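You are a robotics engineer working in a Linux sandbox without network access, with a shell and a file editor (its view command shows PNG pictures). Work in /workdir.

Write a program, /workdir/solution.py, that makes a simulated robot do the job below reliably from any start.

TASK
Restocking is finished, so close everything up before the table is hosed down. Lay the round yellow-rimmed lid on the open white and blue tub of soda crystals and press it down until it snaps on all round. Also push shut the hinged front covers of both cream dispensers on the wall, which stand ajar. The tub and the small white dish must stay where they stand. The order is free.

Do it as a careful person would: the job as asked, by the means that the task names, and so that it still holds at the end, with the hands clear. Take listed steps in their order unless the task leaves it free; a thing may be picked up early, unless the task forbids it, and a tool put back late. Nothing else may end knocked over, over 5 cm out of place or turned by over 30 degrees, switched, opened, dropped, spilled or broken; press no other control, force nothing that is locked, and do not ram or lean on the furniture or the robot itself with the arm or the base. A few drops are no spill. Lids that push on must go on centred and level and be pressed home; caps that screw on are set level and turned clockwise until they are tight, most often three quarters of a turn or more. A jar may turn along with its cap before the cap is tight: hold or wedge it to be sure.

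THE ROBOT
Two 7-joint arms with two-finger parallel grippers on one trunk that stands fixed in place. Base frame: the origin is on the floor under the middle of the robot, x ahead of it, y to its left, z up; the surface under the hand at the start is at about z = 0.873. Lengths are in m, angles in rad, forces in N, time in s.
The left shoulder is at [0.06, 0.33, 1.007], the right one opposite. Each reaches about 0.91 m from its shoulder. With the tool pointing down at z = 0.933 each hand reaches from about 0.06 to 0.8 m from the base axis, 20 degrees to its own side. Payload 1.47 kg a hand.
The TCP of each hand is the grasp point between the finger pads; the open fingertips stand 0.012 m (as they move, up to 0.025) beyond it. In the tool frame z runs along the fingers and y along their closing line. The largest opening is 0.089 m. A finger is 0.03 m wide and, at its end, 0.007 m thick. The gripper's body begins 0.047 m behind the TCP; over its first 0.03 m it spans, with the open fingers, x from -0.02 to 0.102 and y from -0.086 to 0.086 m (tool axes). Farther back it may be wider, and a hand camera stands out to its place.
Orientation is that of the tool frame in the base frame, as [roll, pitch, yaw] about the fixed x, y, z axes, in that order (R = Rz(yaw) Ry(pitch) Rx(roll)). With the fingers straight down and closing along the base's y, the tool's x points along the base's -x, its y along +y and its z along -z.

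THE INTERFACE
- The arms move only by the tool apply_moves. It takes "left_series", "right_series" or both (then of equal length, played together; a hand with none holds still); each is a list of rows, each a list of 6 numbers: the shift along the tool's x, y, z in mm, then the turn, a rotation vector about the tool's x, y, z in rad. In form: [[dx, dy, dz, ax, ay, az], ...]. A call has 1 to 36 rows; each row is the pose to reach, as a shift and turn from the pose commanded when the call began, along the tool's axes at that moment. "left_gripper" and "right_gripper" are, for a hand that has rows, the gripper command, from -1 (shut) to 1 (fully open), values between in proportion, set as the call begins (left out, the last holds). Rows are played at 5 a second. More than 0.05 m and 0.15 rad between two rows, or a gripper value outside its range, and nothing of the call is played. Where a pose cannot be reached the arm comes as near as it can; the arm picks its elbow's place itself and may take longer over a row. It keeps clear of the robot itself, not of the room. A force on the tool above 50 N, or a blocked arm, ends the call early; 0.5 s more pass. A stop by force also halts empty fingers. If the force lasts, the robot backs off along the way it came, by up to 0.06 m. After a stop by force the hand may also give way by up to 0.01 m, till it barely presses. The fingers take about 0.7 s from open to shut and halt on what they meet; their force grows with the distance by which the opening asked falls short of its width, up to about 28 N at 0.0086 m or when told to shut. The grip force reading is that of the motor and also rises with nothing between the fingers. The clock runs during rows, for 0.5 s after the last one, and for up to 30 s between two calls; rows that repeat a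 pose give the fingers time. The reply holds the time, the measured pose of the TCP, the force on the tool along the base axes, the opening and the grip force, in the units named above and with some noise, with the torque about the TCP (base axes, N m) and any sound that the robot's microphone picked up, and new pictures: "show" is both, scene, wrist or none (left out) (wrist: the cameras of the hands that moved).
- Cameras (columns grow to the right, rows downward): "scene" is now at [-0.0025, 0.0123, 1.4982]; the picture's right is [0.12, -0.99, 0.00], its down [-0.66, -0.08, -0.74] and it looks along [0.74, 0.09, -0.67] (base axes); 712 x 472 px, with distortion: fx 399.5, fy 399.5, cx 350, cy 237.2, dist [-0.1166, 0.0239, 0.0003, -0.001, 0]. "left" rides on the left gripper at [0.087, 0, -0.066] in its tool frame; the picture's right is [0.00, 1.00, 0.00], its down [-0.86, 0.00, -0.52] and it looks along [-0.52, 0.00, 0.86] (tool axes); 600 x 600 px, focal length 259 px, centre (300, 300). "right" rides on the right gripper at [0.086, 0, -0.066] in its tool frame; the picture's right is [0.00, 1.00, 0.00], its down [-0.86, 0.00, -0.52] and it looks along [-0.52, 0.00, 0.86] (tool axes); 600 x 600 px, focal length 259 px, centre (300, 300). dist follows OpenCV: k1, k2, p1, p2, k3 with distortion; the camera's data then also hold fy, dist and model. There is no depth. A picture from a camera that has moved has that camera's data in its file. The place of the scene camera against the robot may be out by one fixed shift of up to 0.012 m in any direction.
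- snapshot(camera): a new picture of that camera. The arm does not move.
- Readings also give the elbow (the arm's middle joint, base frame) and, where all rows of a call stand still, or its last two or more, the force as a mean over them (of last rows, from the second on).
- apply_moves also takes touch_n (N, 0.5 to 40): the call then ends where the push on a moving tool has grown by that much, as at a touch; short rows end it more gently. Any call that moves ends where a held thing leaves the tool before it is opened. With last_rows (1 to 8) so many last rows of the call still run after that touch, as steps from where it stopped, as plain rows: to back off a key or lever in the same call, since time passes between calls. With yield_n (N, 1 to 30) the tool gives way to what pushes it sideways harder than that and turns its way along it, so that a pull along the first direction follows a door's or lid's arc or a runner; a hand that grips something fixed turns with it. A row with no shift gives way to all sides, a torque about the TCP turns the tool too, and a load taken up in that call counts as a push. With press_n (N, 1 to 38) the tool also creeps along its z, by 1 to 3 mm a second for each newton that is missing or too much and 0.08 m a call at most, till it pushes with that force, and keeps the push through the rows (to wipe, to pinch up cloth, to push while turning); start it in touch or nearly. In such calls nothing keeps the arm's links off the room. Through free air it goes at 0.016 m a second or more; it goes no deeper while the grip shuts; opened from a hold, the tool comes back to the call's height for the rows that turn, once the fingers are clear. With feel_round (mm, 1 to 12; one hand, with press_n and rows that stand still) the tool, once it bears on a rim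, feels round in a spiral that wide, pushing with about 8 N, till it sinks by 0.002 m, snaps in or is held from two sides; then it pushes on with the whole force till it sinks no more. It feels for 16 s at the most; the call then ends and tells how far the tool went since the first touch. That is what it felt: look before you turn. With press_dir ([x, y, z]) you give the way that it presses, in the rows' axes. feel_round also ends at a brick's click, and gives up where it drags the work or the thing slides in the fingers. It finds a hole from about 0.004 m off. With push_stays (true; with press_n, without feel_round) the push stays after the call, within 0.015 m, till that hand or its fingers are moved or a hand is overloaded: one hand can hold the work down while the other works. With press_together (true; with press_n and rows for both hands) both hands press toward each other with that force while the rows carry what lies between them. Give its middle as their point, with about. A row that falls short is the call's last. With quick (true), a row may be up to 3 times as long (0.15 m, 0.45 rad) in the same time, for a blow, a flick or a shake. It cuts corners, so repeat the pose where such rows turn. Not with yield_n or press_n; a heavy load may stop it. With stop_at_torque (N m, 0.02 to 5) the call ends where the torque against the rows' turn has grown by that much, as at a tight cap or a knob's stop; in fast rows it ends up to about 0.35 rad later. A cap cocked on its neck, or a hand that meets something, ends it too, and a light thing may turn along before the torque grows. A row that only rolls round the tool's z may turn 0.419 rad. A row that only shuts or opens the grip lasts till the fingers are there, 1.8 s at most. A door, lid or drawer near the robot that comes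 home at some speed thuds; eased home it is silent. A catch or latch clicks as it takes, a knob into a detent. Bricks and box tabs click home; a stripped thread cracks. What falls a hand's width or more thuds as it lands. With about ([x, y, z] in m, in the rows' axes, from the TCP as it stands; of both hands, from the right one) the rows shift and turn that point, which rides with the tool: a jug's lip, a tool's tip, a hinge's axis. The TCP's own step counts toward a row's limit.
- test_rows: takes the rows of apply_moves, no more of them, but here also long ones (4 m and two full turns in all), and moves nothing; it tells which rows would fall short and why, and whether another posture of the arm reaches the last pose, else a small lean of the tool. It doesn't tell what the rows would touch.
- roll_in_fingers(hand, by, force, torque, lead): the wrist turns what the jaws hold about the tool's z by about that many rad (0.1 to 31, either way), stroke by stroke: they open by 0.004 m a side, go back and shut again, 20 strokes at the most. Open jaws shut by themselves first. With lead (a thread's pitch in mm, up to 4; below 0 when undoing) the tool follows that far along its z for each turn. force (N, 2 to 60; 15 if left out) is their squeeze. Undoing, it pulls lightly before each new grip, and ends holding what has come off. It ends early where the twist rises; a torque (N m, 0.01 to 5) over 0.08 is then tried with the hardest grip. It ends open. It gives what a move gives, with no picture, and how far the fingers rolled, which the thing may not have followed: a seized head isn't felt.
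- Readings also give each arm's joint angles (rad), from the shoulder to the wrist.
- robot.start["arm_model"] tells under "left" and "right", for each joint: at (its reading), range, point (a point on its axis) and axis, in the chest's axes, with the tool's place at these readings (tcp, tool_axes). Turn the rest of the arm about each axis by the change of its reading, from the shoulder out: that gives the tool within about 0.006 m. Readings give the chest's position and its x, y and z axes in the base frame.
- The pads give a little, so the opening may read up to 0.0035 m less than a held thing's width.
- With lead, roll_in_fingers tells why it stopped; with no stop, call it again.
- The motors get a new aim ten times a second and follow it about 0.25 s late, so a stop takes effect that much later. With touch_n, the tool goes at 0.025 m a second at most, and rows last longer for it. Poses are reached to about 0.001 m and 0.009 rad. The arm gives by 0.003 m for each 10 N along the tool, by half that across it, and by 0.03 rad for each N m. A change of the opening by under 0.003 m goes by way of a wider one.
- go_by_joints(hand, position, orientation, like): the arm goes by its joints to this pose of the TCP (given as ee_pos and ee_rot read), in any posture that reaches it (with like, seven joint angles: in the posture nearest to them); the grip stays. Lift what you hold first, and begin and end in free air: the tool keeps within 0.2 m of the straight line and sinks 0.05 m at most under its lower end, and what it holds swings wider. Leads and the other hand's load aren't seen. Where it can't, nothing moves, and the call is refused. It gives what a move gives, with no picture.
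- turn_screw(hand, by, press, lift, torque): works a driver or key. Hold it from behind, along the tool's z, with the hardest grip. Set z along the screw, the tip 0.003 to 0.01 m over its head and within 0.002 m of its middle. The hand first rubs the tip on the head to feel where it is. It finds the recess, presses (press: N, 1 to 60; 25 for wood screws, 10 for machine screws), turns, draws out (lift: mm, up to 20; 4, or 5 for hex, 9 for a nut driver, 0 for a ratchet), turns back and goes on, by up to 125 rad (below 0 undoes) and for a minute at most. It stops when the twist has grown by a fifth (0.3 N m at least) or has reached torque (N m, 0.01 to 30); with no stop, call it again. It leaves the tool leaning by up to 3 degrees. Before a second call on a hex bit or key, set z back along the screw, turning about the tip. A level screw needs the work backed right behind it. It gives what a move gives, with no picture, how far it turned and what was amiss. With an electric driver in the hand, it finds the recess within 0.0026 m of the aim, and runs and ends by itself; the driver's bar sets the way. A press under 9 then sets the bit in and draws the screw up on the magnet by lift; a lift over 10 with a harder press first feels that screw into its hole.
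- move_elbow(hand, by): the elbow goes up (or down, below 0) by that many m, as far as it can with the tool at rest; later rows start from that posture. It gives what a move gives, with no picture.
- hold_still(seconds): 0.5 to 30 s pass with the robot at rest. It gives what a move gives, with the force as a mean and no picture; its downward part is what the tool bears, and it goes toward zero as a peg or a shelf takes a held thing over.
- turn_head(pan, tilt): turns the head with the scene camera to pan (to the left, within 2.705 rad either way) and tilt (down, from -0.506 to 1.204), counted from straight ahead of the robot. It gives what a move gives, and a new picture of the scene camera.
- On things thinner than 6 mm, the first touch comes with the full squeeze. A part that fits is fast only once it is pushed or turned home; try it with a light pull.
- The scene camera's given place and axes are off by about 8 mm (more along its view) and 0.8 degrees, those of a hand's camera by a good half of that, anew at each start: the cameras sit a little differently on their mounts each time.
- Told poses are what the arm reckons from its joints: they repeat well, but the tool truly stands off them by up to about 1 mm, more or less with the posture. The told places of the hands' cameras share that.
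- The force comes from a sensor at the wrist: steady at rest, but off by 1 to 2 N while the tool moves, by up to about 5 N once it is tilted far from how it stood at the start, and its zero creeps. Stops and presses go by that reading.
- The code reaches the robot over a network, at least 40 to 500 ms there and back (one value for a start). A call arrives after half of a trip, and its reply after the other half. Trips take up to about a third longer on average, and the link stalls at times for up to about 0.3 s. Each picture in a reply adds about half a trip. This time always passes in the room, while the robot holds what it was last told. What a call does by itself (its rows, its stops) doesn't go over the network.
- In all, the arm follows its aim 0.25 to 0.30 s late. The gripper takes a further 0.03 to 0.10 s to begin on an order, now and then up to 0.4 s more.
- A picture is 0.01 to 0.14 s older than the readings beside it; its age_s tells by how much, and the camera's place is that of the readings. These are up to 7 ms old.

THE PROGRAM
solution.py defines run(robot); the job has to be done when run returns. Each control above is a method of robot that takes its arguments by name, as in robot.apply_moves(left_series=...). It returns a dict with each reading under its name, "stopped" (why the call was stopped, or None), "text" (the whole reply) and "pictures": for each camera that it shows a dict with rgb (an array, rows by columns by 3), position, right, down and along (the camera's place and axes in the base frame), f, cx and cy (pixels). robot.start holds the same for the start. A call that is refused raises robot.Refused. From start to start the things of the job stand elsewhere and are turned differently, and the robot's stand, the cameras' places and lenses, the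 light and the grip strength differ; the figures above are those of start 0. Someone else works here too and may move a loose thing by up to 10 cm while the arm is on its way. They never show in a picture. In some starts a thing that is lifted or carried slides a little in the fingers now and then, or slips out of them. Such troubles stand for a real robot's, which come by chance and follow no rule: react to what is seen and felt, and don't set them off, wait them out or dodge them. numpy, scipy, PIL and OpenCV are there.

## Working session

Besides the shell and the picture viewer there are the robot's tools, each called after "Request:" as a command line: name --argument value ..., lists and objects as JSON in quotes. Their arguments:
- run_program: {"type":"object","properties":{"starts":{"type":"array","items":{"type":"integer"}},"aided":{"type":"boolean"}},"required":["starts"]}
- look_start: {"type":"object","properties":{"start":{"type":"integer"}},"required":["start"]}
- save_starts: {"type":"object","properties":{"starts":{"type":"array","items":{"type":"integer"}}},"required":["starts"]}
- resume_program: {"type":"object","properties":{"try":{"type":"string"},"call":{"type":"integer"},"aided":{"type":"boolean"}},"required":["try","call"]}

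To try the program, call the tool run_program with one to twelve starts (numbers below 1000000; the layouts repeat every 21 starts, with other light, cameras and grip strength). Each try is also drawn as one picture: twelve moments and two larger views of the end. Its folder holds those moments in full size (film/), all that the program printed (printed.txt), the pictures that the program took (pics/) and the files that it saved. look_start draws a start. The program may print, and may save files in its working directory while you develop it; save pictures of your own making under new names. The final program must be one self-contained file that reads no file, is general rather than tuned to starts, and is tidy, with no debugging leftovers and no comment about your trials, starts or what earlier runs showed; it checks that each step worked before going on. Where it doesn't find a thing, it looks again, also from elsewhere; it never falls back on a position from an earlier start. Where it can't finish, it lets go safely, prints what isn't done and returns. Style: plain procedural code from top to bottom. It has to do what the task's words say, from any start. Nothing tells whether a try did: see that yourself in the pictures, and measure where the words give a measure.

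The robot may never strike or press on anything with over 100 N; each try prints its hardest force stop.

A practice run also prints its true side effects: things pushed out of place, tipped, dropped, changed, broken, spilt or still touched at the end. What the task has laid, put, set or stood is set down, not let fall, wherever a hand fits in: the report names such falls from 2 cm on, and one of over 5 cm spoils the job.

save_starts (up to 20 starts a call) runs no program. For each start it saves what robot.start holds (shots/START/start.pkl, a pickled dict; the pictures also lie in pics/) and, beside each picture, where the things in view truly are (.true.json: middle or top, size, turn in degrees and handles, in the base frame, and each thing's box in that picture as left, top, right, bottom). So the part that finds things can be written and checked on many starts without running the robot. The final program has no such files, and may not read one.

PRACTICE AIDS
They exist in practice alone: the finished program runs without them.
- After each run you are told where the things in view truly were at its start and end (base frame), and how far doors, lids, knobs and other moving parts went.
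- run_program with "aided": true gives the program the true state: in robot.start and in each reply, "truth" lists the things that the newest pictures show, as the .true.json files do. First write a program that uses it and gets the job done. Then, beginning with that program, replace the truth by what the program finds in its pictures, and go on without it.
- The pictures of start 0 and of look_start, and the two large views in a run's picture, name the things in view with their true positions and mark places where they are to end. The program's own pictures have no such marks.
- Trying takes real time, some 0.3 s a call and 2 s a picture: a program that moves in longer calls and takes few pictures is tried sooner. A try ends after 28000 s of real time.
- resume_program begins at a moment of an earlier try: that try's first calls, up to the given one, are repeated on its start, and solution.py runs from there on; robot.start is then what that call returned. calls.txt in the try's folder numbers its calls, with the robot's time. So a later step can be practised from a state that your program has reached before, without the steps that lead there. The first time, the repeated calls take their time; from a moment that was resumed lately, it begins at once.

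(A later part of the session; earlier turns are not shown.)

View /workdir/dev/m0.png

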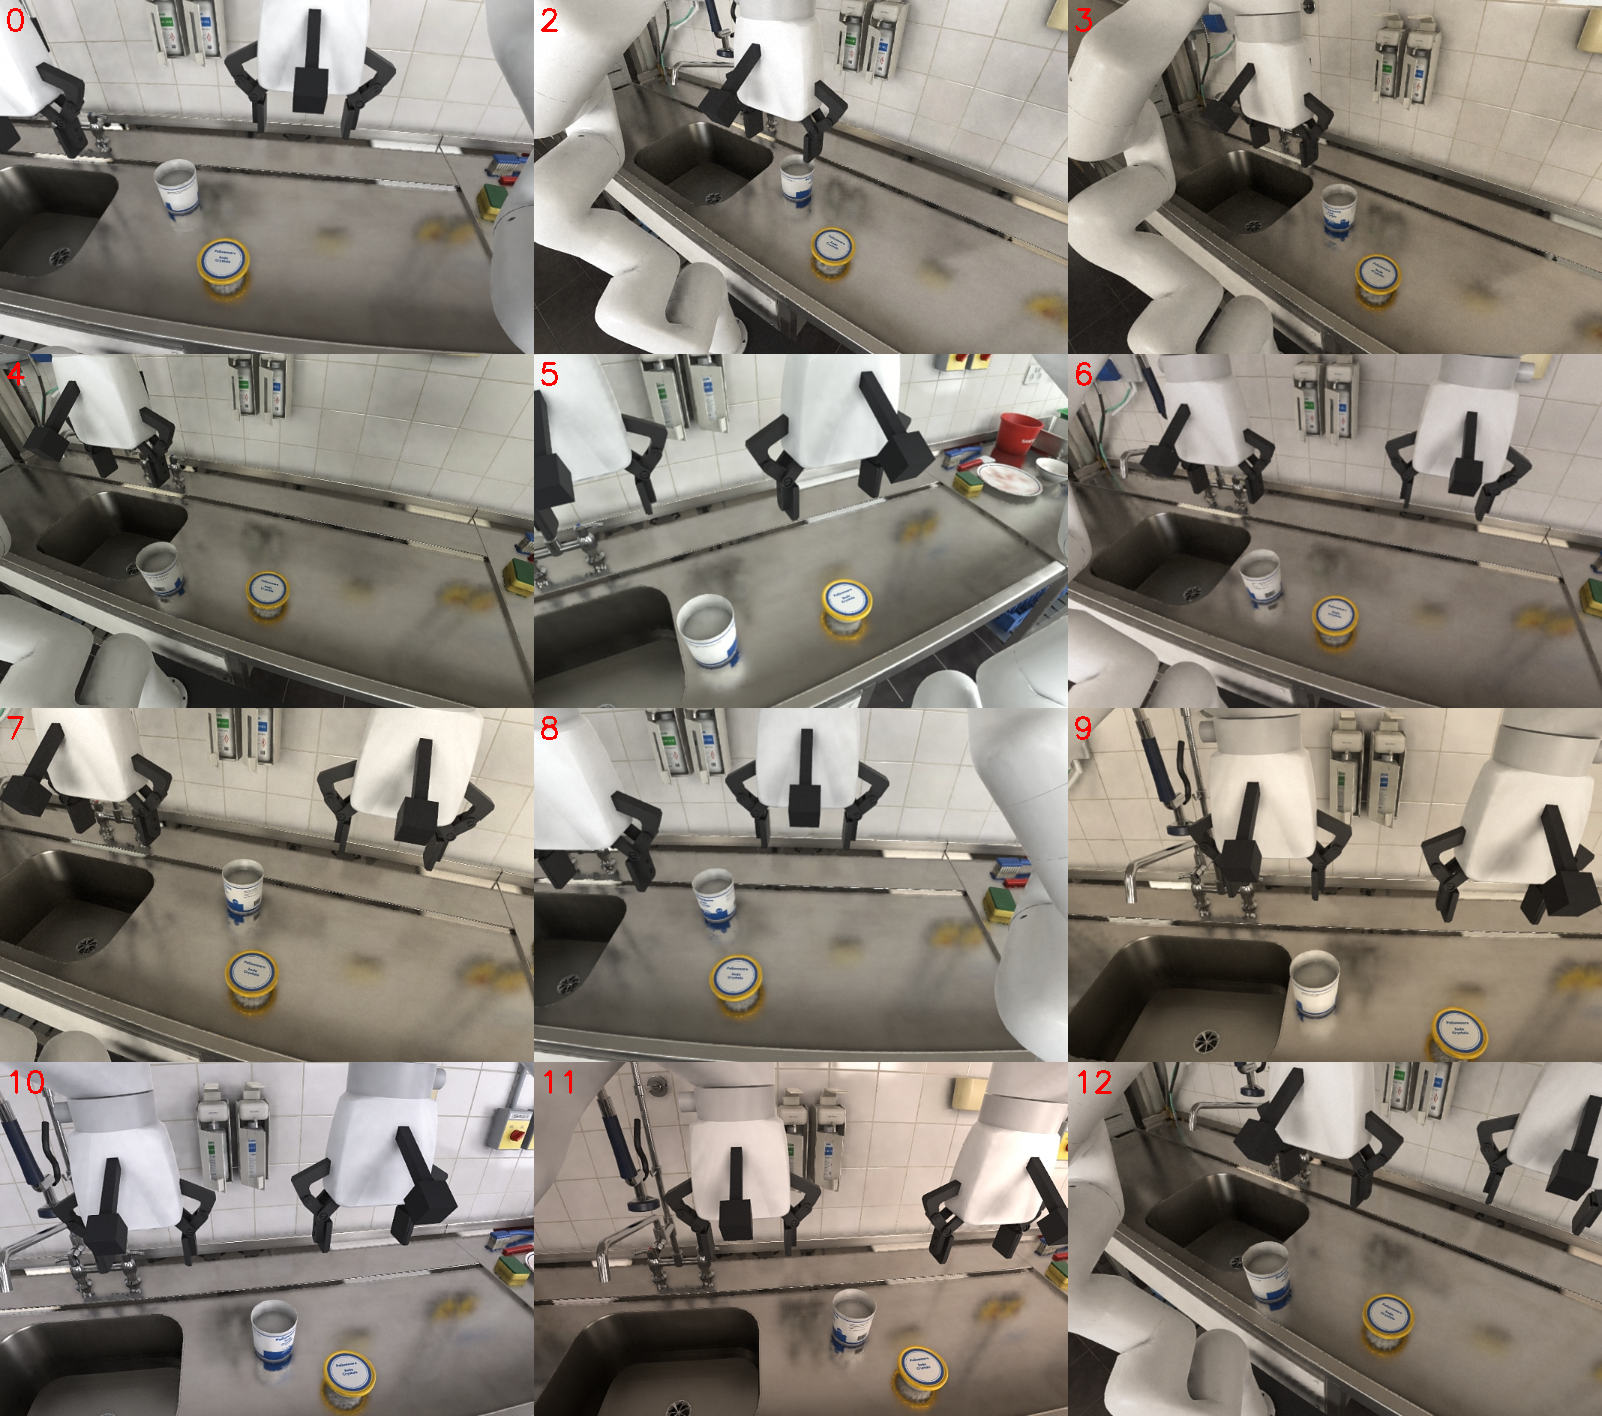

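View /workdir/dev/m1.png

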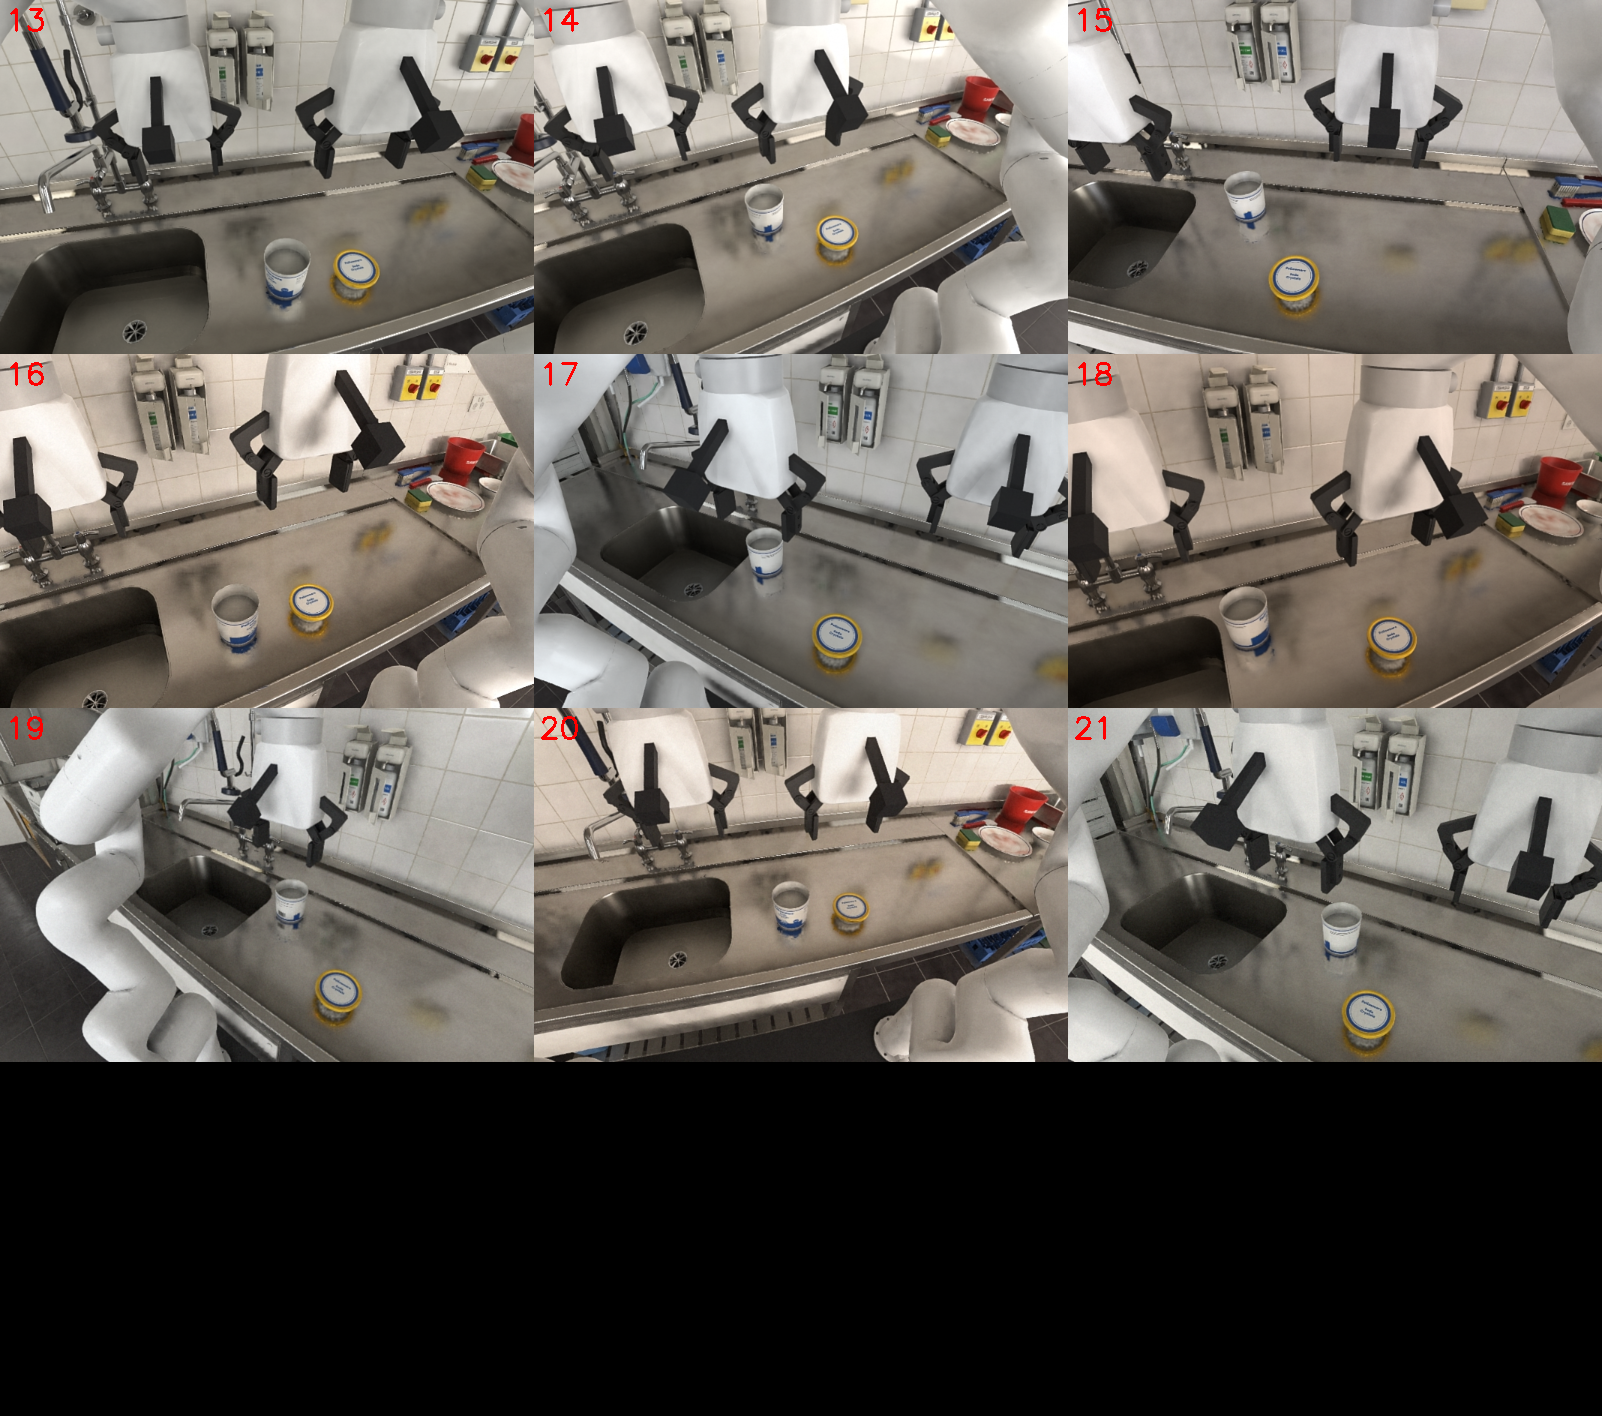

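```bash
cd /workdir; cat > dev/kin.py <<'E'
import numpy as np, pickle
from scipy.spatial.transform import Rotation as Rot
d=pickle.load(open('/workdir/shots/0/start.pkl','rb'))
for h in ('left','right'):
    m=d['arm_model'][h]
    P=np.array(m['point']);A=np.array(m['axis']);q=np.array(m['at'])
    # zero configuration
    R=np.eye(3);t=np.zeros(3)
    for i in range(7):
        print(h,i,(R@P[i]+t).round(4),(R@A[i]).round(3))
        Ri=Rot.from_rotvec(A[i]/np.linalg.norm(A[i])*(-q[i])).as_matrix()
        t=R@(P[i]-Ri@P[i])+t;R=R@Ri
    print('tcp',(R@m['tcp']+t).round(4),(R@np.array(m['tool_axes']).T).round(3))
E
python3 dev/kin.py
cat > solution.py <<'E'
import numpy as np, pickle
from scipy.spatial.transform import Rotation as Rot

def pose(r,h):
    return np.array(r[h+'_ee_pos']),Rot.from_euler('xyz',r[h+'_ee_rot']).as_matrix()
def frame(z,x):
    z=np.array(z,float);z/=np.linalg.norm(z);x=np.array(x,float);x-=z*(x@z);x/=np.linalg.norm(x)
    return np.column_stack([x,np.cross(z,x),z])
S={}
def move(robot,h,p,R,step=0.03,turn=0.1,**kw):
    p0,R0=pose(S['r'],h)
    dp=R0.T@(np.array(p)-p0);rv=Rot.from_matrix(R0.T@R).as_rotvec()
    n=int(max(1,np.ceil(np.linalg.norm(dp)/step),np.ceil(np.linalg.norm(rv)/turn)))
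    rows=[[*(dp*1000*k/n),*(rv*k/n)] for k in range(1,n+1)]
    rows+= [rows[-1]]
    if 'grip' in kw: kw[h+'_gripper']=kw.pop('grip')
    S['r']=robot.apply_moves(**{h+'_series':[[float(v) for v in r] for r in rows]},**kw)
    print(h,np.round(p,3),'->',S['r'][h+'_ee_pos'],S['r'][h+'_ee_rot'],S['r'][h+'_joint angles'],S['r']['stopped'])
    return S['r']
def run(robot):
    S['r']=robot.start
    print([a for a in dir(robot) if not a.startswith('_')])
    D=frame([0,0,-1],[-1,0,0])
    move(robot,'right',[0.3,-0.3,1.25],D)
    r=move(robot,'left',[0.37,0.15,1.0],D,show='both')
    print(r['text'])
    print({k:v for k,v in r.items() if k not in('pictures','text')})
    r=move(robot,'left',[0.37,0.15,1.1],D)
    r=move(robot,'left',[0.571,0.32,1.1],D,show='both')
    r=move(robot,'left',[0.571,0.32,1.03],D,show='wrist')
    r=move(robot,'left',[0.5,0.32,1.15],D)
    r=move(robot,'left',[0.68,0.33,1.17],frame([1,0,0.1],[0,0,-1]),show='both',grip=-1)
    r=robot.turn_head(pan=0.4,tilt=0.3)
    r=move(robot,'left',[0.68,0.25,1.17],frame([1,0.2,0.1],[0,0,-1]),show='both',grip=-0.5)
    print(robot.test_rows(left_series=[[0,0,300,0,0,0]]))
E
```

```text
left 0 [0.06 0.33 0.  ] [ 0.  0. -1.]
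left 1 [0.06 0.33 0.  ] [0. 1. 0.]
left 2 [0.06  0.33  0.293] [-0. -0. -1.]
left 3 [0.1125 0.33   0.293 ] [0. 1. 0.]
left 4 [0.035  0.33   0.6355] [-0. -0. -1.]
left 5 [0.035  0.33   0.6355] [ 0.  1. -0.]
left 6 [-0.0409  0.3301  0.7325] [-0. -0. -1.]
tcp [-0.041   0.3301  0.8823] [[-1. -0.  0.]
 [ 0. -1.  0.]
 [ 0.  0.  1.]]
right 0 [ 0.06 -0.33  0.  ] [0. 0. 1.]
right 1 [ 0.06 -0.33  0.  ] [-0.  1.  0.]
right 2 [ 0.06  -0.33   0.293] [0. 0. 1.]
right 3 [ 0.1125 -0.33    0.2931] [-0.  1.  0.]
right 4 [ 0.0351 -0.33    0.6355] [-0. -0.  1.]
right 5 [ 0.0351 -0.33    0.6355] [0. 1. 0.]
right 6 [-0.0409 -0.33    0.7324] [-0.  0.  1.]
tcp [-0.0409 -0.33    0.8822] [[-1. -0. -0.]
 [ 0. -1.  0.]
 [-0.  0.  1.]]
```

Request:
run_program --starts '[0]' --aided true

```text
start 0: the program ran to its end; ended at 22 s after 10 calls; force stops 0; side effects: none; picture: runs/003_start0/film.png
truly, at the start (base frame, m): sanitiser dispenser cover middle [0.825, 0.302, 1.247], turned to 45.0 degrees (shut 0.0, open 110.0); soda crystals tub middle [0.571, 0.32, 0.927], turned 66.0 degrees; soap dispenser cover middle [0.825, 0.412, 1.247], turned to 45.0 degrees (shut 0.0, open 110.0); lid middle [0.37, 0.15, 0.914], turned -90.0 degrees
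truly, at the end (base frame, m): sanitiser dispenser cover middle [0.825, 0.302, 1.247], turned to 45.0 degrees (shut 0.0, open 110.0); soda crystals tub middle [0.571, 0.32, 0.927], turned 66.0 degrees; soap dispenser cover middle [0.825, 0.412, 1.247], turned to 45.0 degrees (shut 0.0, open 110.0); hand gel bottle middle [0.903, 0.292, 1.259], turned -90.0 degrees; hand soap bottle middle [0.903, 0.402, 1.259], turned -90.0 degrees; sanitiser dispenser lever middle [0.886, 0.292, 1.43], turned to -0.0 degrees (shut 0.0, open 14.0); soap dispenser lever middle [0.886, 0.402, 1.43], turned to -0.0 degrees (shut 0.0, open 14.0); lid middle [0.37, 0.15, 0.914], turned -90.0 degrees; ramekin middle [0.37, 0.15, 0.894], turned -90.0 degrees
truly, parts that move: sanitiser dispenser cover turns from 0 (shut) to 110 (open) degrees: 45 at the start, 45 to 45 on the way, 45 at the end; soap dispenser cover turns from 0 (shut) to 110 (open) degrees: 45 at the start, 45 to 45 on the way, 45 at the end; cold supply tap turns from 0 (shut) to 90 (open) degrees: 0 at the start, 0 to 0 on the way, 0 at the end; soap dispenser lever turns from 0 (shut) to 14 (open) degrees: -0 at the start, -0 to -0 on the way, -0 at the end; sanitiser dispenser lever turns from 0 (shut) to 14 (open) degrees: -0 at the start, -0 to -0 on the way, -0 at the end
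 [0.571 0.32  1.1  ] -> [0.5708, 0.3208, 1.0996] [-3.138, 0.0, -3.141] [2.08, -0.826, -1.354, 1.449, -0.829, 1.81, -2.574] None
left [0.571 0.32  1.03 ] -> [0.5707, 0.3199, 1.0301] [3.138, 0.0, -3.141] [2.004, -0.899, -1.382, 1.662, -0.885, 1.663, -2.52] None
left [0.5  0.32 1.15] -> [0.5003, 0.3198, 1.1503] [-3.138, -0.002, 3.142] [1.862, -0.782, -1.112, 1.553, -0.728, 1.902, -2.525] None
left [0.68 0.33 1.17] -> [0.6802, 0.3289, 1.1707] [0.012, 1.468, 0.009] [1.705, -1.319, -1.293, 2.194, -2.85, 0.801, -1.569] None
left [0.68 0.25 1.17] -> [0.6798, 0.2511, 1.1701] [0.011, 1.468, 0.208] [1.967, -1.171, -1.306, 2.243, -2.787, 1.314, -1.491] None
{'stopped': None, 'text': 'left hand would fall short: row 1 (row 1: joint 5 at its end (1 is at the shoulder); short by 0.027 m and 0.0 rad; no clear posture reaches the last pose from here)', 'left hand would fall short': 'row 1 (row 1: joint 5 at its end (1 is at the shoulder); short by 0.027 m and 0.0 rad; no clear posture reaches the last pose from here)', 'truth': [{'name': 'sanitiser dispenser cover', 'centre': [0.825, 0.302, 1.247], 'handles': [[0.793, 0.288, 1.198]], 'moves': 'turns', 'axis': [0.0, 0.0, -1.0], 'pivot': [0.858, 0.336, 1.25], 'now': 45.0, 'shut_open': [0.0, 110.0]}, {'name': 'soda crystals tub', 'centre': [0.571, 0.32, 0.927], 'size': [0.11, 0.11, 0.107], 'yaw': 66.0, 'tilt': 0, 'foot_top_z': [0.873, 0.98]}, {'name': 'soap dispenser cover', 'centre': [0.825, 0.412, 1.247], 'handles': [[0.793, 0.398, 1.198]], 'moves': 'turns', 'axis': [0.0, 0.0, -1.0], 'pivot': [0.858, 0.446, 1.25], 'now': 45.0, 'shut_open': [0.0, 110.0]}, {'name': 'hand gel bottle', 'centre': [0.903, 0.292, 1.259], 'size': [0.064, 0.058, 0.166], 'yaw': -90.0, 'tilt': 0, 'foot_top_z': [1.176, 1.342]}, {'name': 'hand soap bottle', 'centre':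 [0.903, 0.402, 1.259], 'size': [0.064, 0.058, 0.166], 'yaw': -90.0, 'tilt': 0, 'foot_top_z': [1.176, 1.342]}, {'name': 'sanitiser dispenser lever', 'centre': [0.886, 0.292, 1.43], 'handles': [[0.799, 0.292, 1.449]], 'moves': 'turns', 'axis': [0.0, -1.0, 0.0], 'pivot': [0.927, 0.292, 1.405], 'now': -0.0, 'shut_open': [0.0, 14.0]}, {'name': 'soap dispenser lever', 'centre': [0.886, 0.402, 1.43], 'handles': [[0.799, 0.402, 1.449]], 'moves': 'turns', 'axis': [0.0, -1.0, 0.0], 'pivot': [0.927, 0.402, 1.405], 'now': -0.0, 'shut_open': [0.0, 14.0]}, {'name': 'lid', 'centre': [0.37, 0.15, 0.914], 'size': [0.118, 0.118, 0.01], 'yaw': -90.0, 'tilt': 0, 'foot_top_z': [0.909, 0.918]}], 'pictures': {}}
```

```bash
cd /workdir; ls runs/003_start0 runs/003_start0/pics runs/003_start0/film; head -c 3000 runs/003_start0/printed.txt; cat runs/003_start0/calls.txt
```

```text
runs/003_start0:
calls.txt
film
film.png
pics
printed.txt
solution.py

runs/003_start0/film:
00_0s.png
01_6s.png
02_6s.png
03_12s.png
04_12s.png
05_19s.png
06_19s.png
07_21s.png
08_21s.png
09_22s.png
10_22s.png
11_22s.png

runs/003_start0/pics:
000_left.json
000_left.png
000_right.json
000_right.png
000_scene.json
000_scene.png
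002_left.json
002_left.png
002_scene.json
002_scene.png
004_left.json
004_left.png
004_scene.json
004_scene.png
005_left.json
005_left.png
007_left.json
007_left.png
007_scene.json
007_scene.png
008_scene.json
008_scene.png
009_left.json
009_left.png
009_scene.json
009_scene.png
['Refused', 'start']
right [ 0.3  -0.3   1.25] -> [0.2993, -0.2998, 1.2498] [3.14, -0.002, 3.14] [0.466, -0.581, -0.168, 1.702, -0.099, 2.014, -2.857] None
left [0.37 0.15 1.  ] -> [0.3705, 0.1503, 0.9999] [3.14, -0.002, 3.142] [1.077, -0.45, -0.473, 2.328, -0.211, 1.229, -2.424] None
clock: 6.4
left_ee_pos: [0.3705, 0.1503, 0.9999]
left_ee_rot: [3.14, -0.002, 3.142]
left_contact_force: [-0.2, 0.3, 0.4]
left_torque: [-0.04, -0.03, 0.01]
left_grip_width: 0.0889
left_grasp_force: 0.0
left_joint angles: [1.077, -0.45, -0.473, 2.328, -0.211, 1.229, -2.424]
left_elbow: [0.041, 0.4171, 1.2909]
right_ee_pos: [0.2995, -0.2995, 1.2498]
right_ee_rot: [-3.141, -0.002, 3.14]
right_contact_force: [-0.2, 0.1, 0.3]
right_torque: [-0.02, -0.04, 0.0]
right_grip_width: 0.0889
right_grasp_force: 0.1
right_joint angles: [0.466, -0.579, -0.168, 1.7, -0.099, 2.014, -2.857]
right_elbow: [-0.041, -0.3901, 1.2801]
left joints allow a turn about the tool's z of: [1.571, -6.283]
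chest position: [-0.0002, 0.0001, 1.0069]
chest axes: [[1.0, 0.0, 0.0], [0.0, 1.0, 0.0], [0.0, 0.0, 1.0]]
head pan, tilt: [0.122, 0.735]
{'stopped': None, 'clock': 6.4, 'left_ee_pos': [0.3705, 0.1503, 0.9999], 'left_ee_rot': [3.14, -0.002, 3.142], 'left_contact_force': [-0.2, 0.3, 0.4], 'left_torque': [-0.04, -0.03, 0.01], 'left_grip_width': 0.0889, 'left_grasp_force': 0.0, 'left_joint angles': [1.077, -0.45, -0.473, 2.328, -0.211, 1.229, -2.424], 'left_elbow': [0.041, 0.4171, 1.2909], 'right_ee_pos': [0.2995, -0.2995, 1.2498], 'right_ee_rot': [-3.141, -0.002, 3.14], 'right_contact_force': [-0.2, 0.1, 0.3], 'right_torque': [-0.02, -0.04, 0.0], 'right_grip_width': 0.0889, 'right_grasp_force': 0.1, 'right_joint angles': [0.466, -0.579, -0.168, 1.7, -0.099, 2.014, -2.857], 'right_elbow': [-0.041, -0.3901, 1.2801], "left joints allow a turn about the tool's z of": [1.571, -6.283], 'chest position': [-0.0002, 0.0001, 1.0069], 'chest axes': [[1.0, 0.0, 0.0], [0.0, 1.0, 0.0], [0.0, 0.0, 1.0]], 'head pan, tilt': [0.122, 0.735], 'truth': [{'name': 'sanitiser dispenser cover', 'centre': [0.825, 0.302, 1.247], 'handles': [[0.793, 0.288, 1.198]], 'moves': 'turns', 'axis': [0.0, 0.0, -1.0], 'pivot': [0.858, 0.336, 1.25], 'now': 45.0, 'shut_open': [0.0, 110.0]}, {'name': 'soda crystals tub', 'centre': [0.571, 0.32, 0.927], 'size': [0.11, 0.11, 0.107], 'yaw': 66.0, 'tilt': 0, 'foot_top_z': [0.873, 0.98]}, {'name': 'soap dispenser cover', 'centre': [0.825, 0.412, 1.247], 'handles': [[0.793, 0.398, 1.198]], 'moves': 'turns', 'axis': [0.0, 0.0, -1.0], 'pivot': [0.858, 0.446, 1.25], 'now': 45.0, 'shut_open': [0.0, 110.0]}, {'name': 'lid', 'centre': [0.37, 0.15, 0.914], 'size': [0.118, 0.118, 0.01], 'yaw': -90.0, 'tilt': 0, 'foot_top_z': [0.909, 0.918]}]}
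left [0.37 0.15 1.1 ] -> [0.3697, 0.1497, 1.1004] [-3.14, 0.002, -3.141] [1.08, -0.449, -0.422, 2.047, -0.178, 1.508, -2.435] None
left [0.571 0.32  1.1  ] -> [0.5708, 0.3208, 1.0996] [-3.138, 0.0, -3.141] [2.08, -0.826, -1.354, 1.449, -0.829, 1.81, -2.574] None
left1 3.0 s apply_moves
2 6.4 s apply_moves
3 8.1 s apply_moves
4 11.5 s apply_moves
5 13.1 s apply_moves
6 15.0 s apply_moves
7 19.1 s apply_moves
8 20.6 s turn_head
9 22.0 s apply_moves
10 22.2 s test_rows
```

```bash
cd /workdir; cat > dev/mont.py <<'E'
import sys, cv2, numpy as np
# usage: mont.py out cols size file[:x0,y0,x1,y1] ...
out=sys.argv[1];cols=int(sys.argv[2]);W=int(sys.argv[3])
ims=[]
for a in sys.argv[4:]:
    f,*c=a.split(':');im=cv2.imread(f)
    if c:
        x0,y0,x1,y1=map(int,c[0].split(','));im=im[y0:y1,x0:x1]
    s=W/im.shape[1];im=cv2.resize(im,None,fx=s,fy=s,interpolation=cv2.INTER_CUBIC if s>1 else cv2.INTER_AREA)
    im=im[:,:W]
    if im.shape[1]<W: im=cv2.copyMakeBorder(im,0,0,0,W-im.shape[1],0)
    cv2.putText(im,'/'.join(p for p in f.split('/') if p not in('runs','pics'))[:-4],(3,14),0,0.45,(0,0,255),1)
    ims.append(im)
rows=[]
for i in range(0,len(ims),cols):
    r=ims[i:i+cols];H=max(m.shape[0] for m in r)
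    r=[cv2.copyMakeBorder(m,0,H-m.shape[0],0,0,0) for m in r]
    while len(r)<cols:r.append(r[0]*0)
    rows.append(np.hstack(r))
cv2.imwrite(out,np.vstack(rows))
E
P=runs/003_start0/pics; python3 dev/mont.py dev/a.png 3 600 $P/002_left.png $P/004_left.png $P/005_left.png $P/007_left.png $P/009_left.png $P/008_scene.png
```

```text
(no output)
```

View /workdir/dev/a.png

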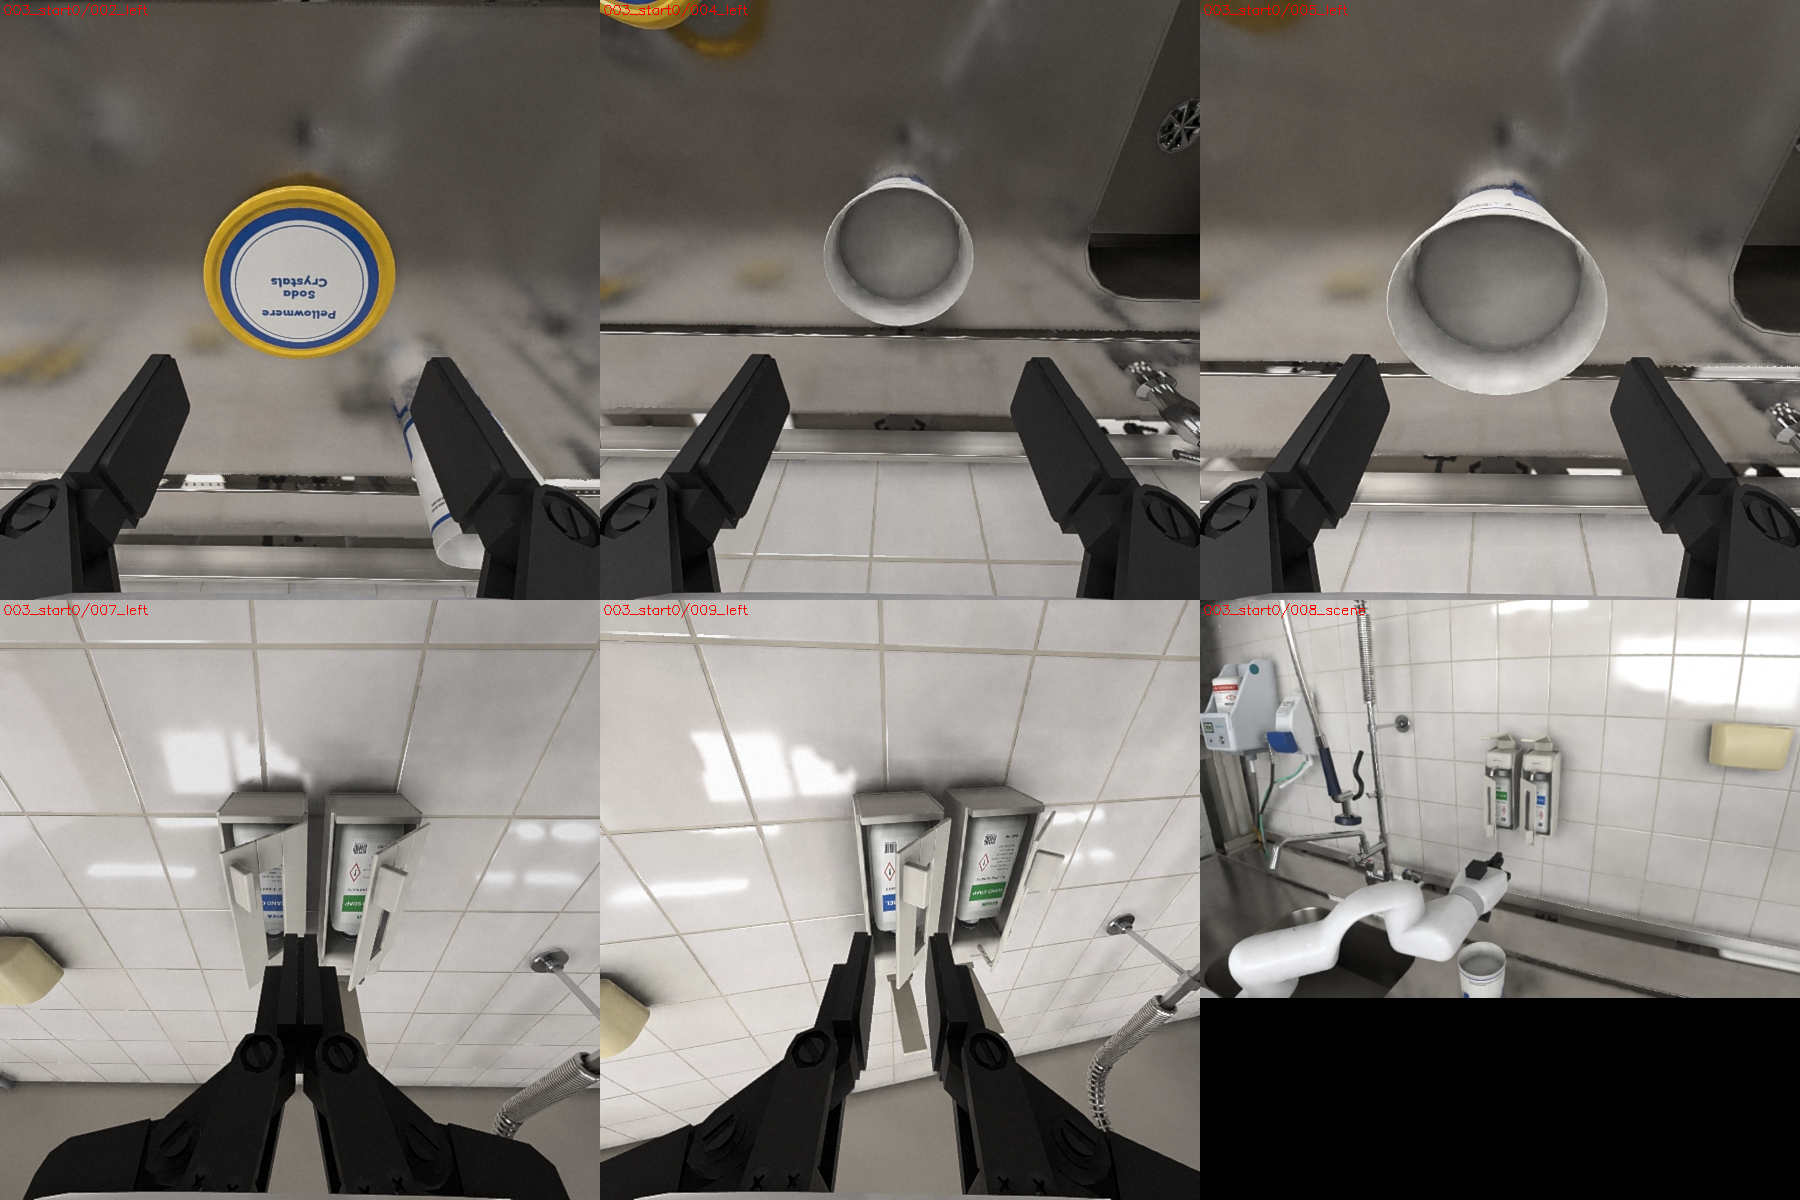

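```bash
cd /workdir; P=runs/003_start0/pics; python3 dev/mont.py dev/a.png 2 700 $P/002_left.png:190,165,410,385 $P/009_left.png:230,170,480,420
```

```text
(no output)
```

View /workdir/dev/a.png

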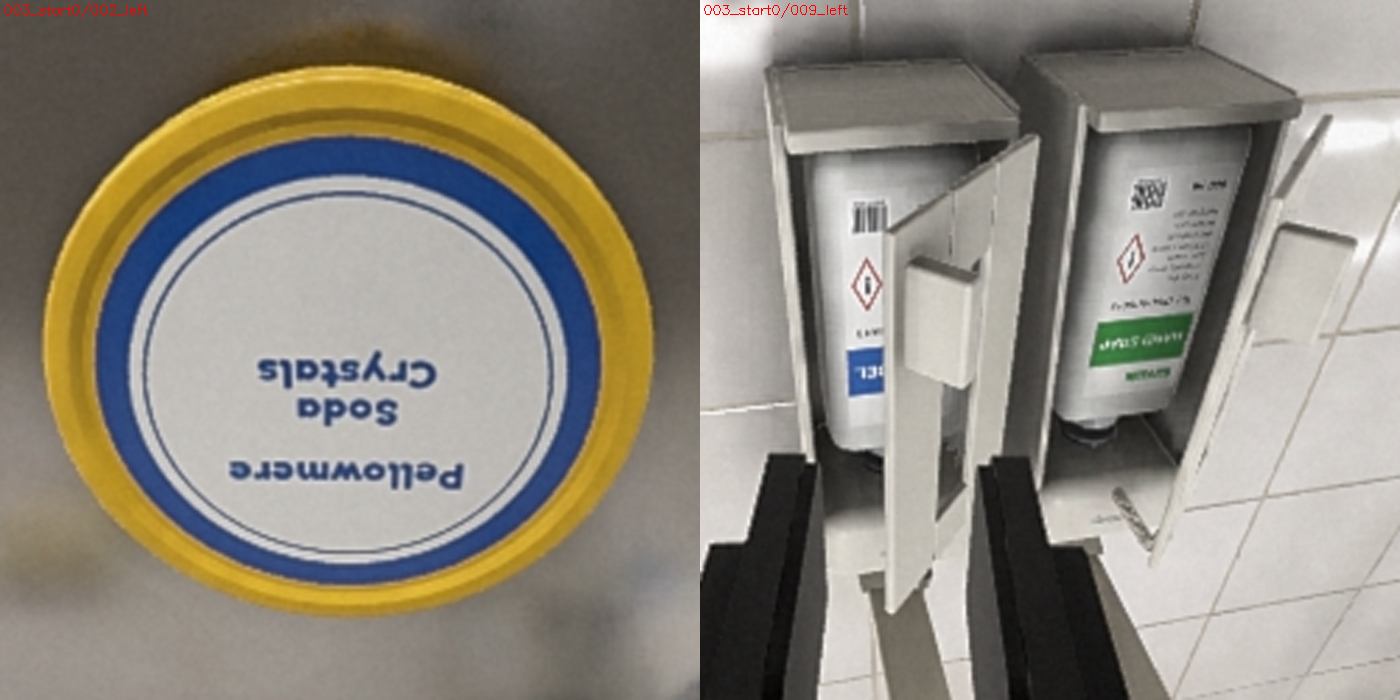

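View /workdir/runs/003_start0/film.png

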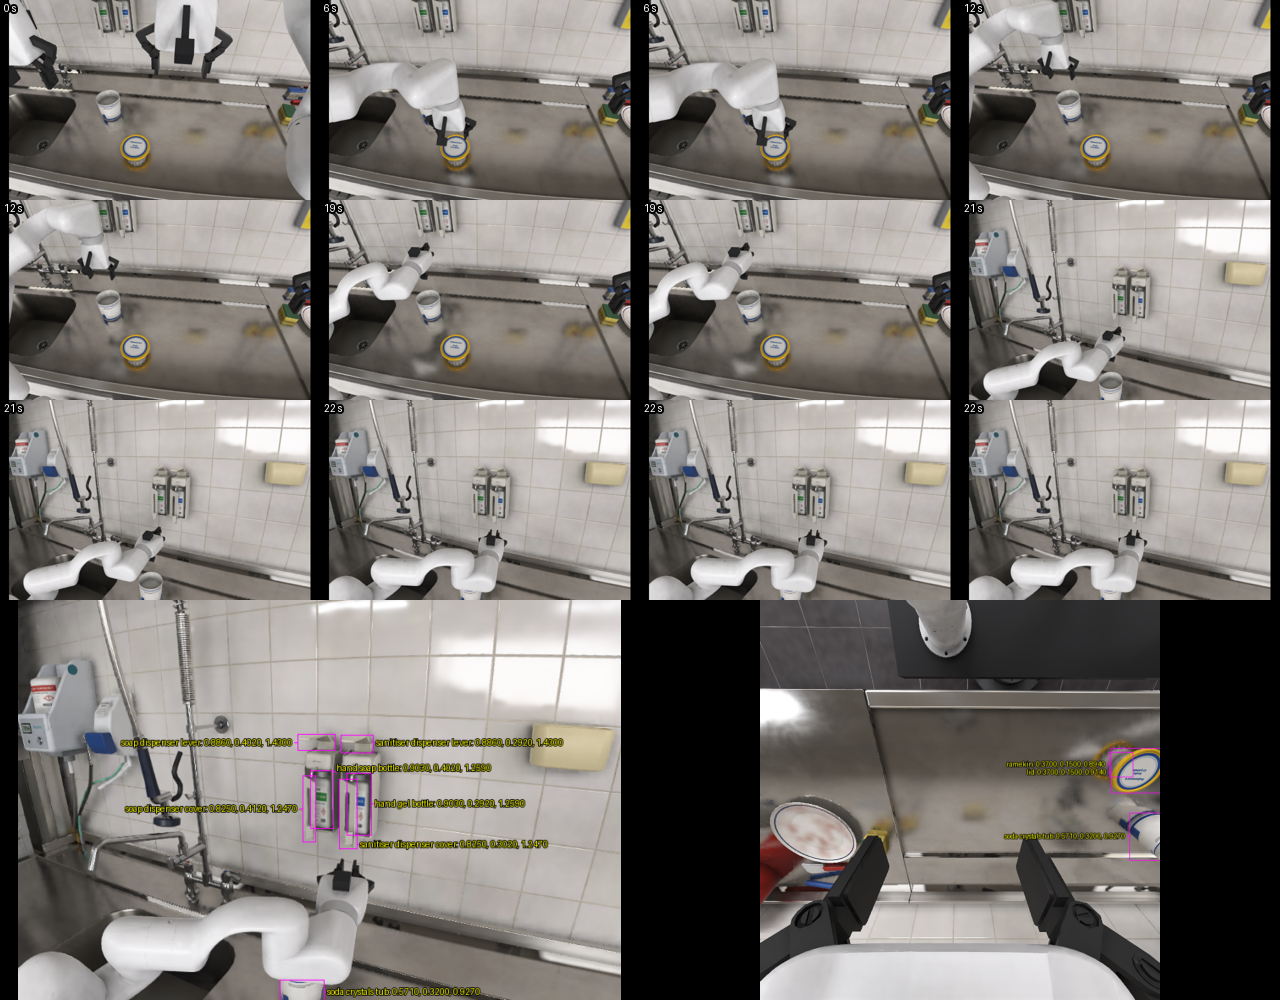

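```bash
cd /workdir; cat > dev/base.py <<'E'
import numpy as np, pickle
from scipy.spatial.transform import Rotation as Rot
np.set_printoptions(precision=4,suppress=True)
def pose(r,h):
    return np.array(r[h+'_ee_pos']),Rot.from_euler('xyz',r[h+'_ee_rot']).as_matrix()
def frame(z,x):
    z=np.array(z,float);z/=np.linalg.norm(z);x=np.array(x,float);x-=z*(x@z);x/=np.linalg.norm(x)
    return np.column_stack([x,np.cross(z,x),z])
def side(az,t,s=1):
    a,t=np.radians(az),np.radians(t)
    return frame([np.cos(a)*np.cos(t),np.sin(a)*np.cos(t),-np.sin(t)],[-s*np.sin(a),s*np.cos(a),0])
D=frame([0,0,-1],[-1,0,0])
S={}
def g(w): return float(np.clip(w/0.0889*2-1,-1,1))
def rep(h,tag=''):
    r=S['r'];extra=[l for l in r['text'].split('\n') if not any(l.startswith(k) for k in('clock','left_','right_','chest','head','left joints','right joints'))]
    print(tag,h[0],r[h+'_ee_pos'],'q',np.round(r[h+'_joint angles'],2).tolist(),'F',r[h+'_contact_force'],'w',r[h+'_grip_width'],r[h+'_grasp_force'],r['stopped'] or '',*extra)
def truth(name):
    for t in S['r'].get('truth',[]):
        if t['name']==name: return t
def move(robot,h,p,R,step=0.03,turn=0.1,tag='',hold=1,**kw):
    p0,R0=pose(S['r'],h)
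    dp=R0.T@(np.array(p)-p0);rv=Rot.from_matrix(R0.T@R).as_rotvec()
    n=int(min(36-hold,max(1,np.ceil(np.linalg.norm(dp)/step),np.ceil(np.linalg.norm(rv)/turn))))
    rows=[[*(dp*1000*k/n),*(rv*k/n)] for k in range(1,n+1)]
    rows+= [rows[-1]]*hold
    if 'grip' in kw: kw[h+'_gripper']=kw.pop('grip')
    S['r']=robot.apply_moves(**{h+'_series':[[float(v) for v in r] for r in rows]},**kw)
    rep(h,tag)
    return S['r']
E
cat dev/base.py > solution.py; cat >> solution.py <<'E'
def run(robot):
    S['r']=robot.start
    move(robot,'right',[0.42,-0.1,1.1],D)
    for t,w in [(25,0.03),(25,0.02),(25,0.009),(15,0.03),(15,0.02),(15,0.009),(5,0.009)]:
        move(robot,'right',[0.42,-0.05,0.96],side(80,t),grip=g(w),tag=f'{t} {w}')
        r=move(robot,'right',[0.42,-0.05,0.89],side(80,t),step=0.002,touch_n=3,tag='touch')
        print('   height',r['right_ee_pos'][2]-0.873,r['right_torque'])
    move(robot,'right',[0.42,-0.05,0.96],side(80,20),show='both')
    move(robot,'right',[0.42,-0.1,1.1],D,grip=-1)
    for x,y in[(0.42,-0.1),(0.37,0.15)]:
        move(robot,'right',[x,y,0.97],D)
        r=move(robot,'right',[x,y,0.89],D,step=0.002,touch_n=2,tag='touch')
        move(robot,'right',[x,y,0.97],D)
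E
```

```text
(no output)
```

Request:
run_program --starts '[0]' --aided true

```text
start 0: the program ran to its end; ended at 70 s after 23 calls; force stops 0; side effects: none; picture: runs/004_start0/film.png
truly, at the start (base frame, m): sanitiser dispenser cover middle [0.825, 0.302, 1.247], turned to 45.0 degrees (shut 0.0, open 110.0); soda crystals tub middle [0.571, 0.32, 0.927], turned 66.0 degrees; soap dispenser cover middle [0.825, 0.412, 1.247], turned to 45.0 degrees (shut 0.0, open 110.0); lid middle [0.37, 0.15, 0.914], turned -90.0 degrees
truly, at the end (base frame, m): sanitiser dispenser cover middle [0.825, 0.302, 1.247], turned to 45.0 degrees (shut 0.0, open 110.0); soda crystals tub middle [0.571, 0.32, 0.927], turned 66.0 degrees; soap dispenser cover middle [0.825, 0.412, 1.247], turned to 45.0 degrees (shut 0.0, open 110.0); lid middle [0.37, 0.15, 0.914], turned -90.0 degrees
truly, parts that move: sanitiser dispenser cover turns from 0 (shut) to 110 (open) degrees: 45 at the start, 45 to 45 on the way, 45 at the end; soap dispenser cover turns from 0 (shut) to 110 (open) degrees: 45 at the start, 45 to 45 on the way, 45 at the end
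 in row 4 (right hand): the arm was blocked (forearm on something outside); the commanded pose is now the measured one the right forearm leant on something, up to 45 N hardest press of base, trunk or arm so far: 56 N stops so far: 4 stopped in row 4 (right hand): the arm was blocked (forearm on something outside); the commanded pose is now the measured one
   height 0.07630000000000003 [-0.17, 0.08, 0.29]
 r [0.4212, -0.0507, 0.9596] q [1.8, -1.23, -1.6, 2.73, -0.5, 0.04, -2.53] F [2.0, -1.6, 0.5] w 0.0091 0.2  the right forearm leant on something, up to 13 N hardest press of base, trunk or arm so far: 56 N stops so far: 4
 r [0.4202, -0.0994, 1.1005] q [1.83, -0.39, -1.02, 1.83, -0.33, 1.53, -2.29] F [-0.1, -0.1, -0.3] w 0.0 21.8  hardest press of base, trunk or arm so far: 56 N stops so far: 4
 r [0.4203, -0.1005, 0.9696] q [1.83, -0.38, -1.14, 2.17, -0.38, 1.16, -2.26] F [0.0, -0.1, -0.1] w 0.0 20.8  hardest press of base, trunk or arm so far: 56 N stops so far: 4
touch r [0.4196, -0.1002, 0.8971] q [1.97, -0.26, -1.36, 2.3, -0.33, 0.92, -2.32] F [0.1, 0.1, 0.2] w 0.0 20.8 stopped in row 34 (right hand): the force on the tool changed by as much as was asked; the commanded pose now lies on the row's line, as far along as the tool got hardest press of base, trunk or arm so far: 56 N stops so far: 4 stopped in row 34 (right hand): the force on the tool changed by as much as was asked; the commanded pose now lies on the row's line, as far along as the tool got
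 r [0.4204, -0.1005, 0.9703] q [1.82, -0.37, -1.14, 2.17, -0.36, 1.16, -2.28] F [-0.2, -0.2, -0.5] w 0.0 21.2  hardest press of base, trunk or arm so far: 56 N stops so far: 4
 r [0.3702, 0.1505, 0.9689] q [1.76, 0.54, -0.99, 1.57, 0.46, 1.3, -2.44] F [0.1, 0.1, -0.1] w 0.0 20.4  hardest press of base, trunk or arm so far: 56 N stops so far: 4
touch r [0.3704, 0.1511, 0.9424] q [1.77, 0.56, -0.99, 1.61, 0.5, 1.24, -2.46] F [0.3, 0.1, 0.1] w 0.0 22.2 stopped in row 14 (right hand): the force on the tool changed by as much as was asked; the commanded pose now lies on the row's line, as far along as the tool got hardest press of base, trunk or arm so far: 56 N stops so far: 4 stopped in row 14 (right hand): the force on the tool changed by as much as was asked; the commanded pose now lies on the row's line, as far along as the tool got
 r [0.3702, 0.1496, 0.9708] q [1.77, 0.53, -1.0, 1.58, 0.45, 1.28, -2.43] F [-0.1, 0.2, -0.3] w 0.0 21.0  hardest press of base, trunk or arm so far: 56 N stops so far: 4
```

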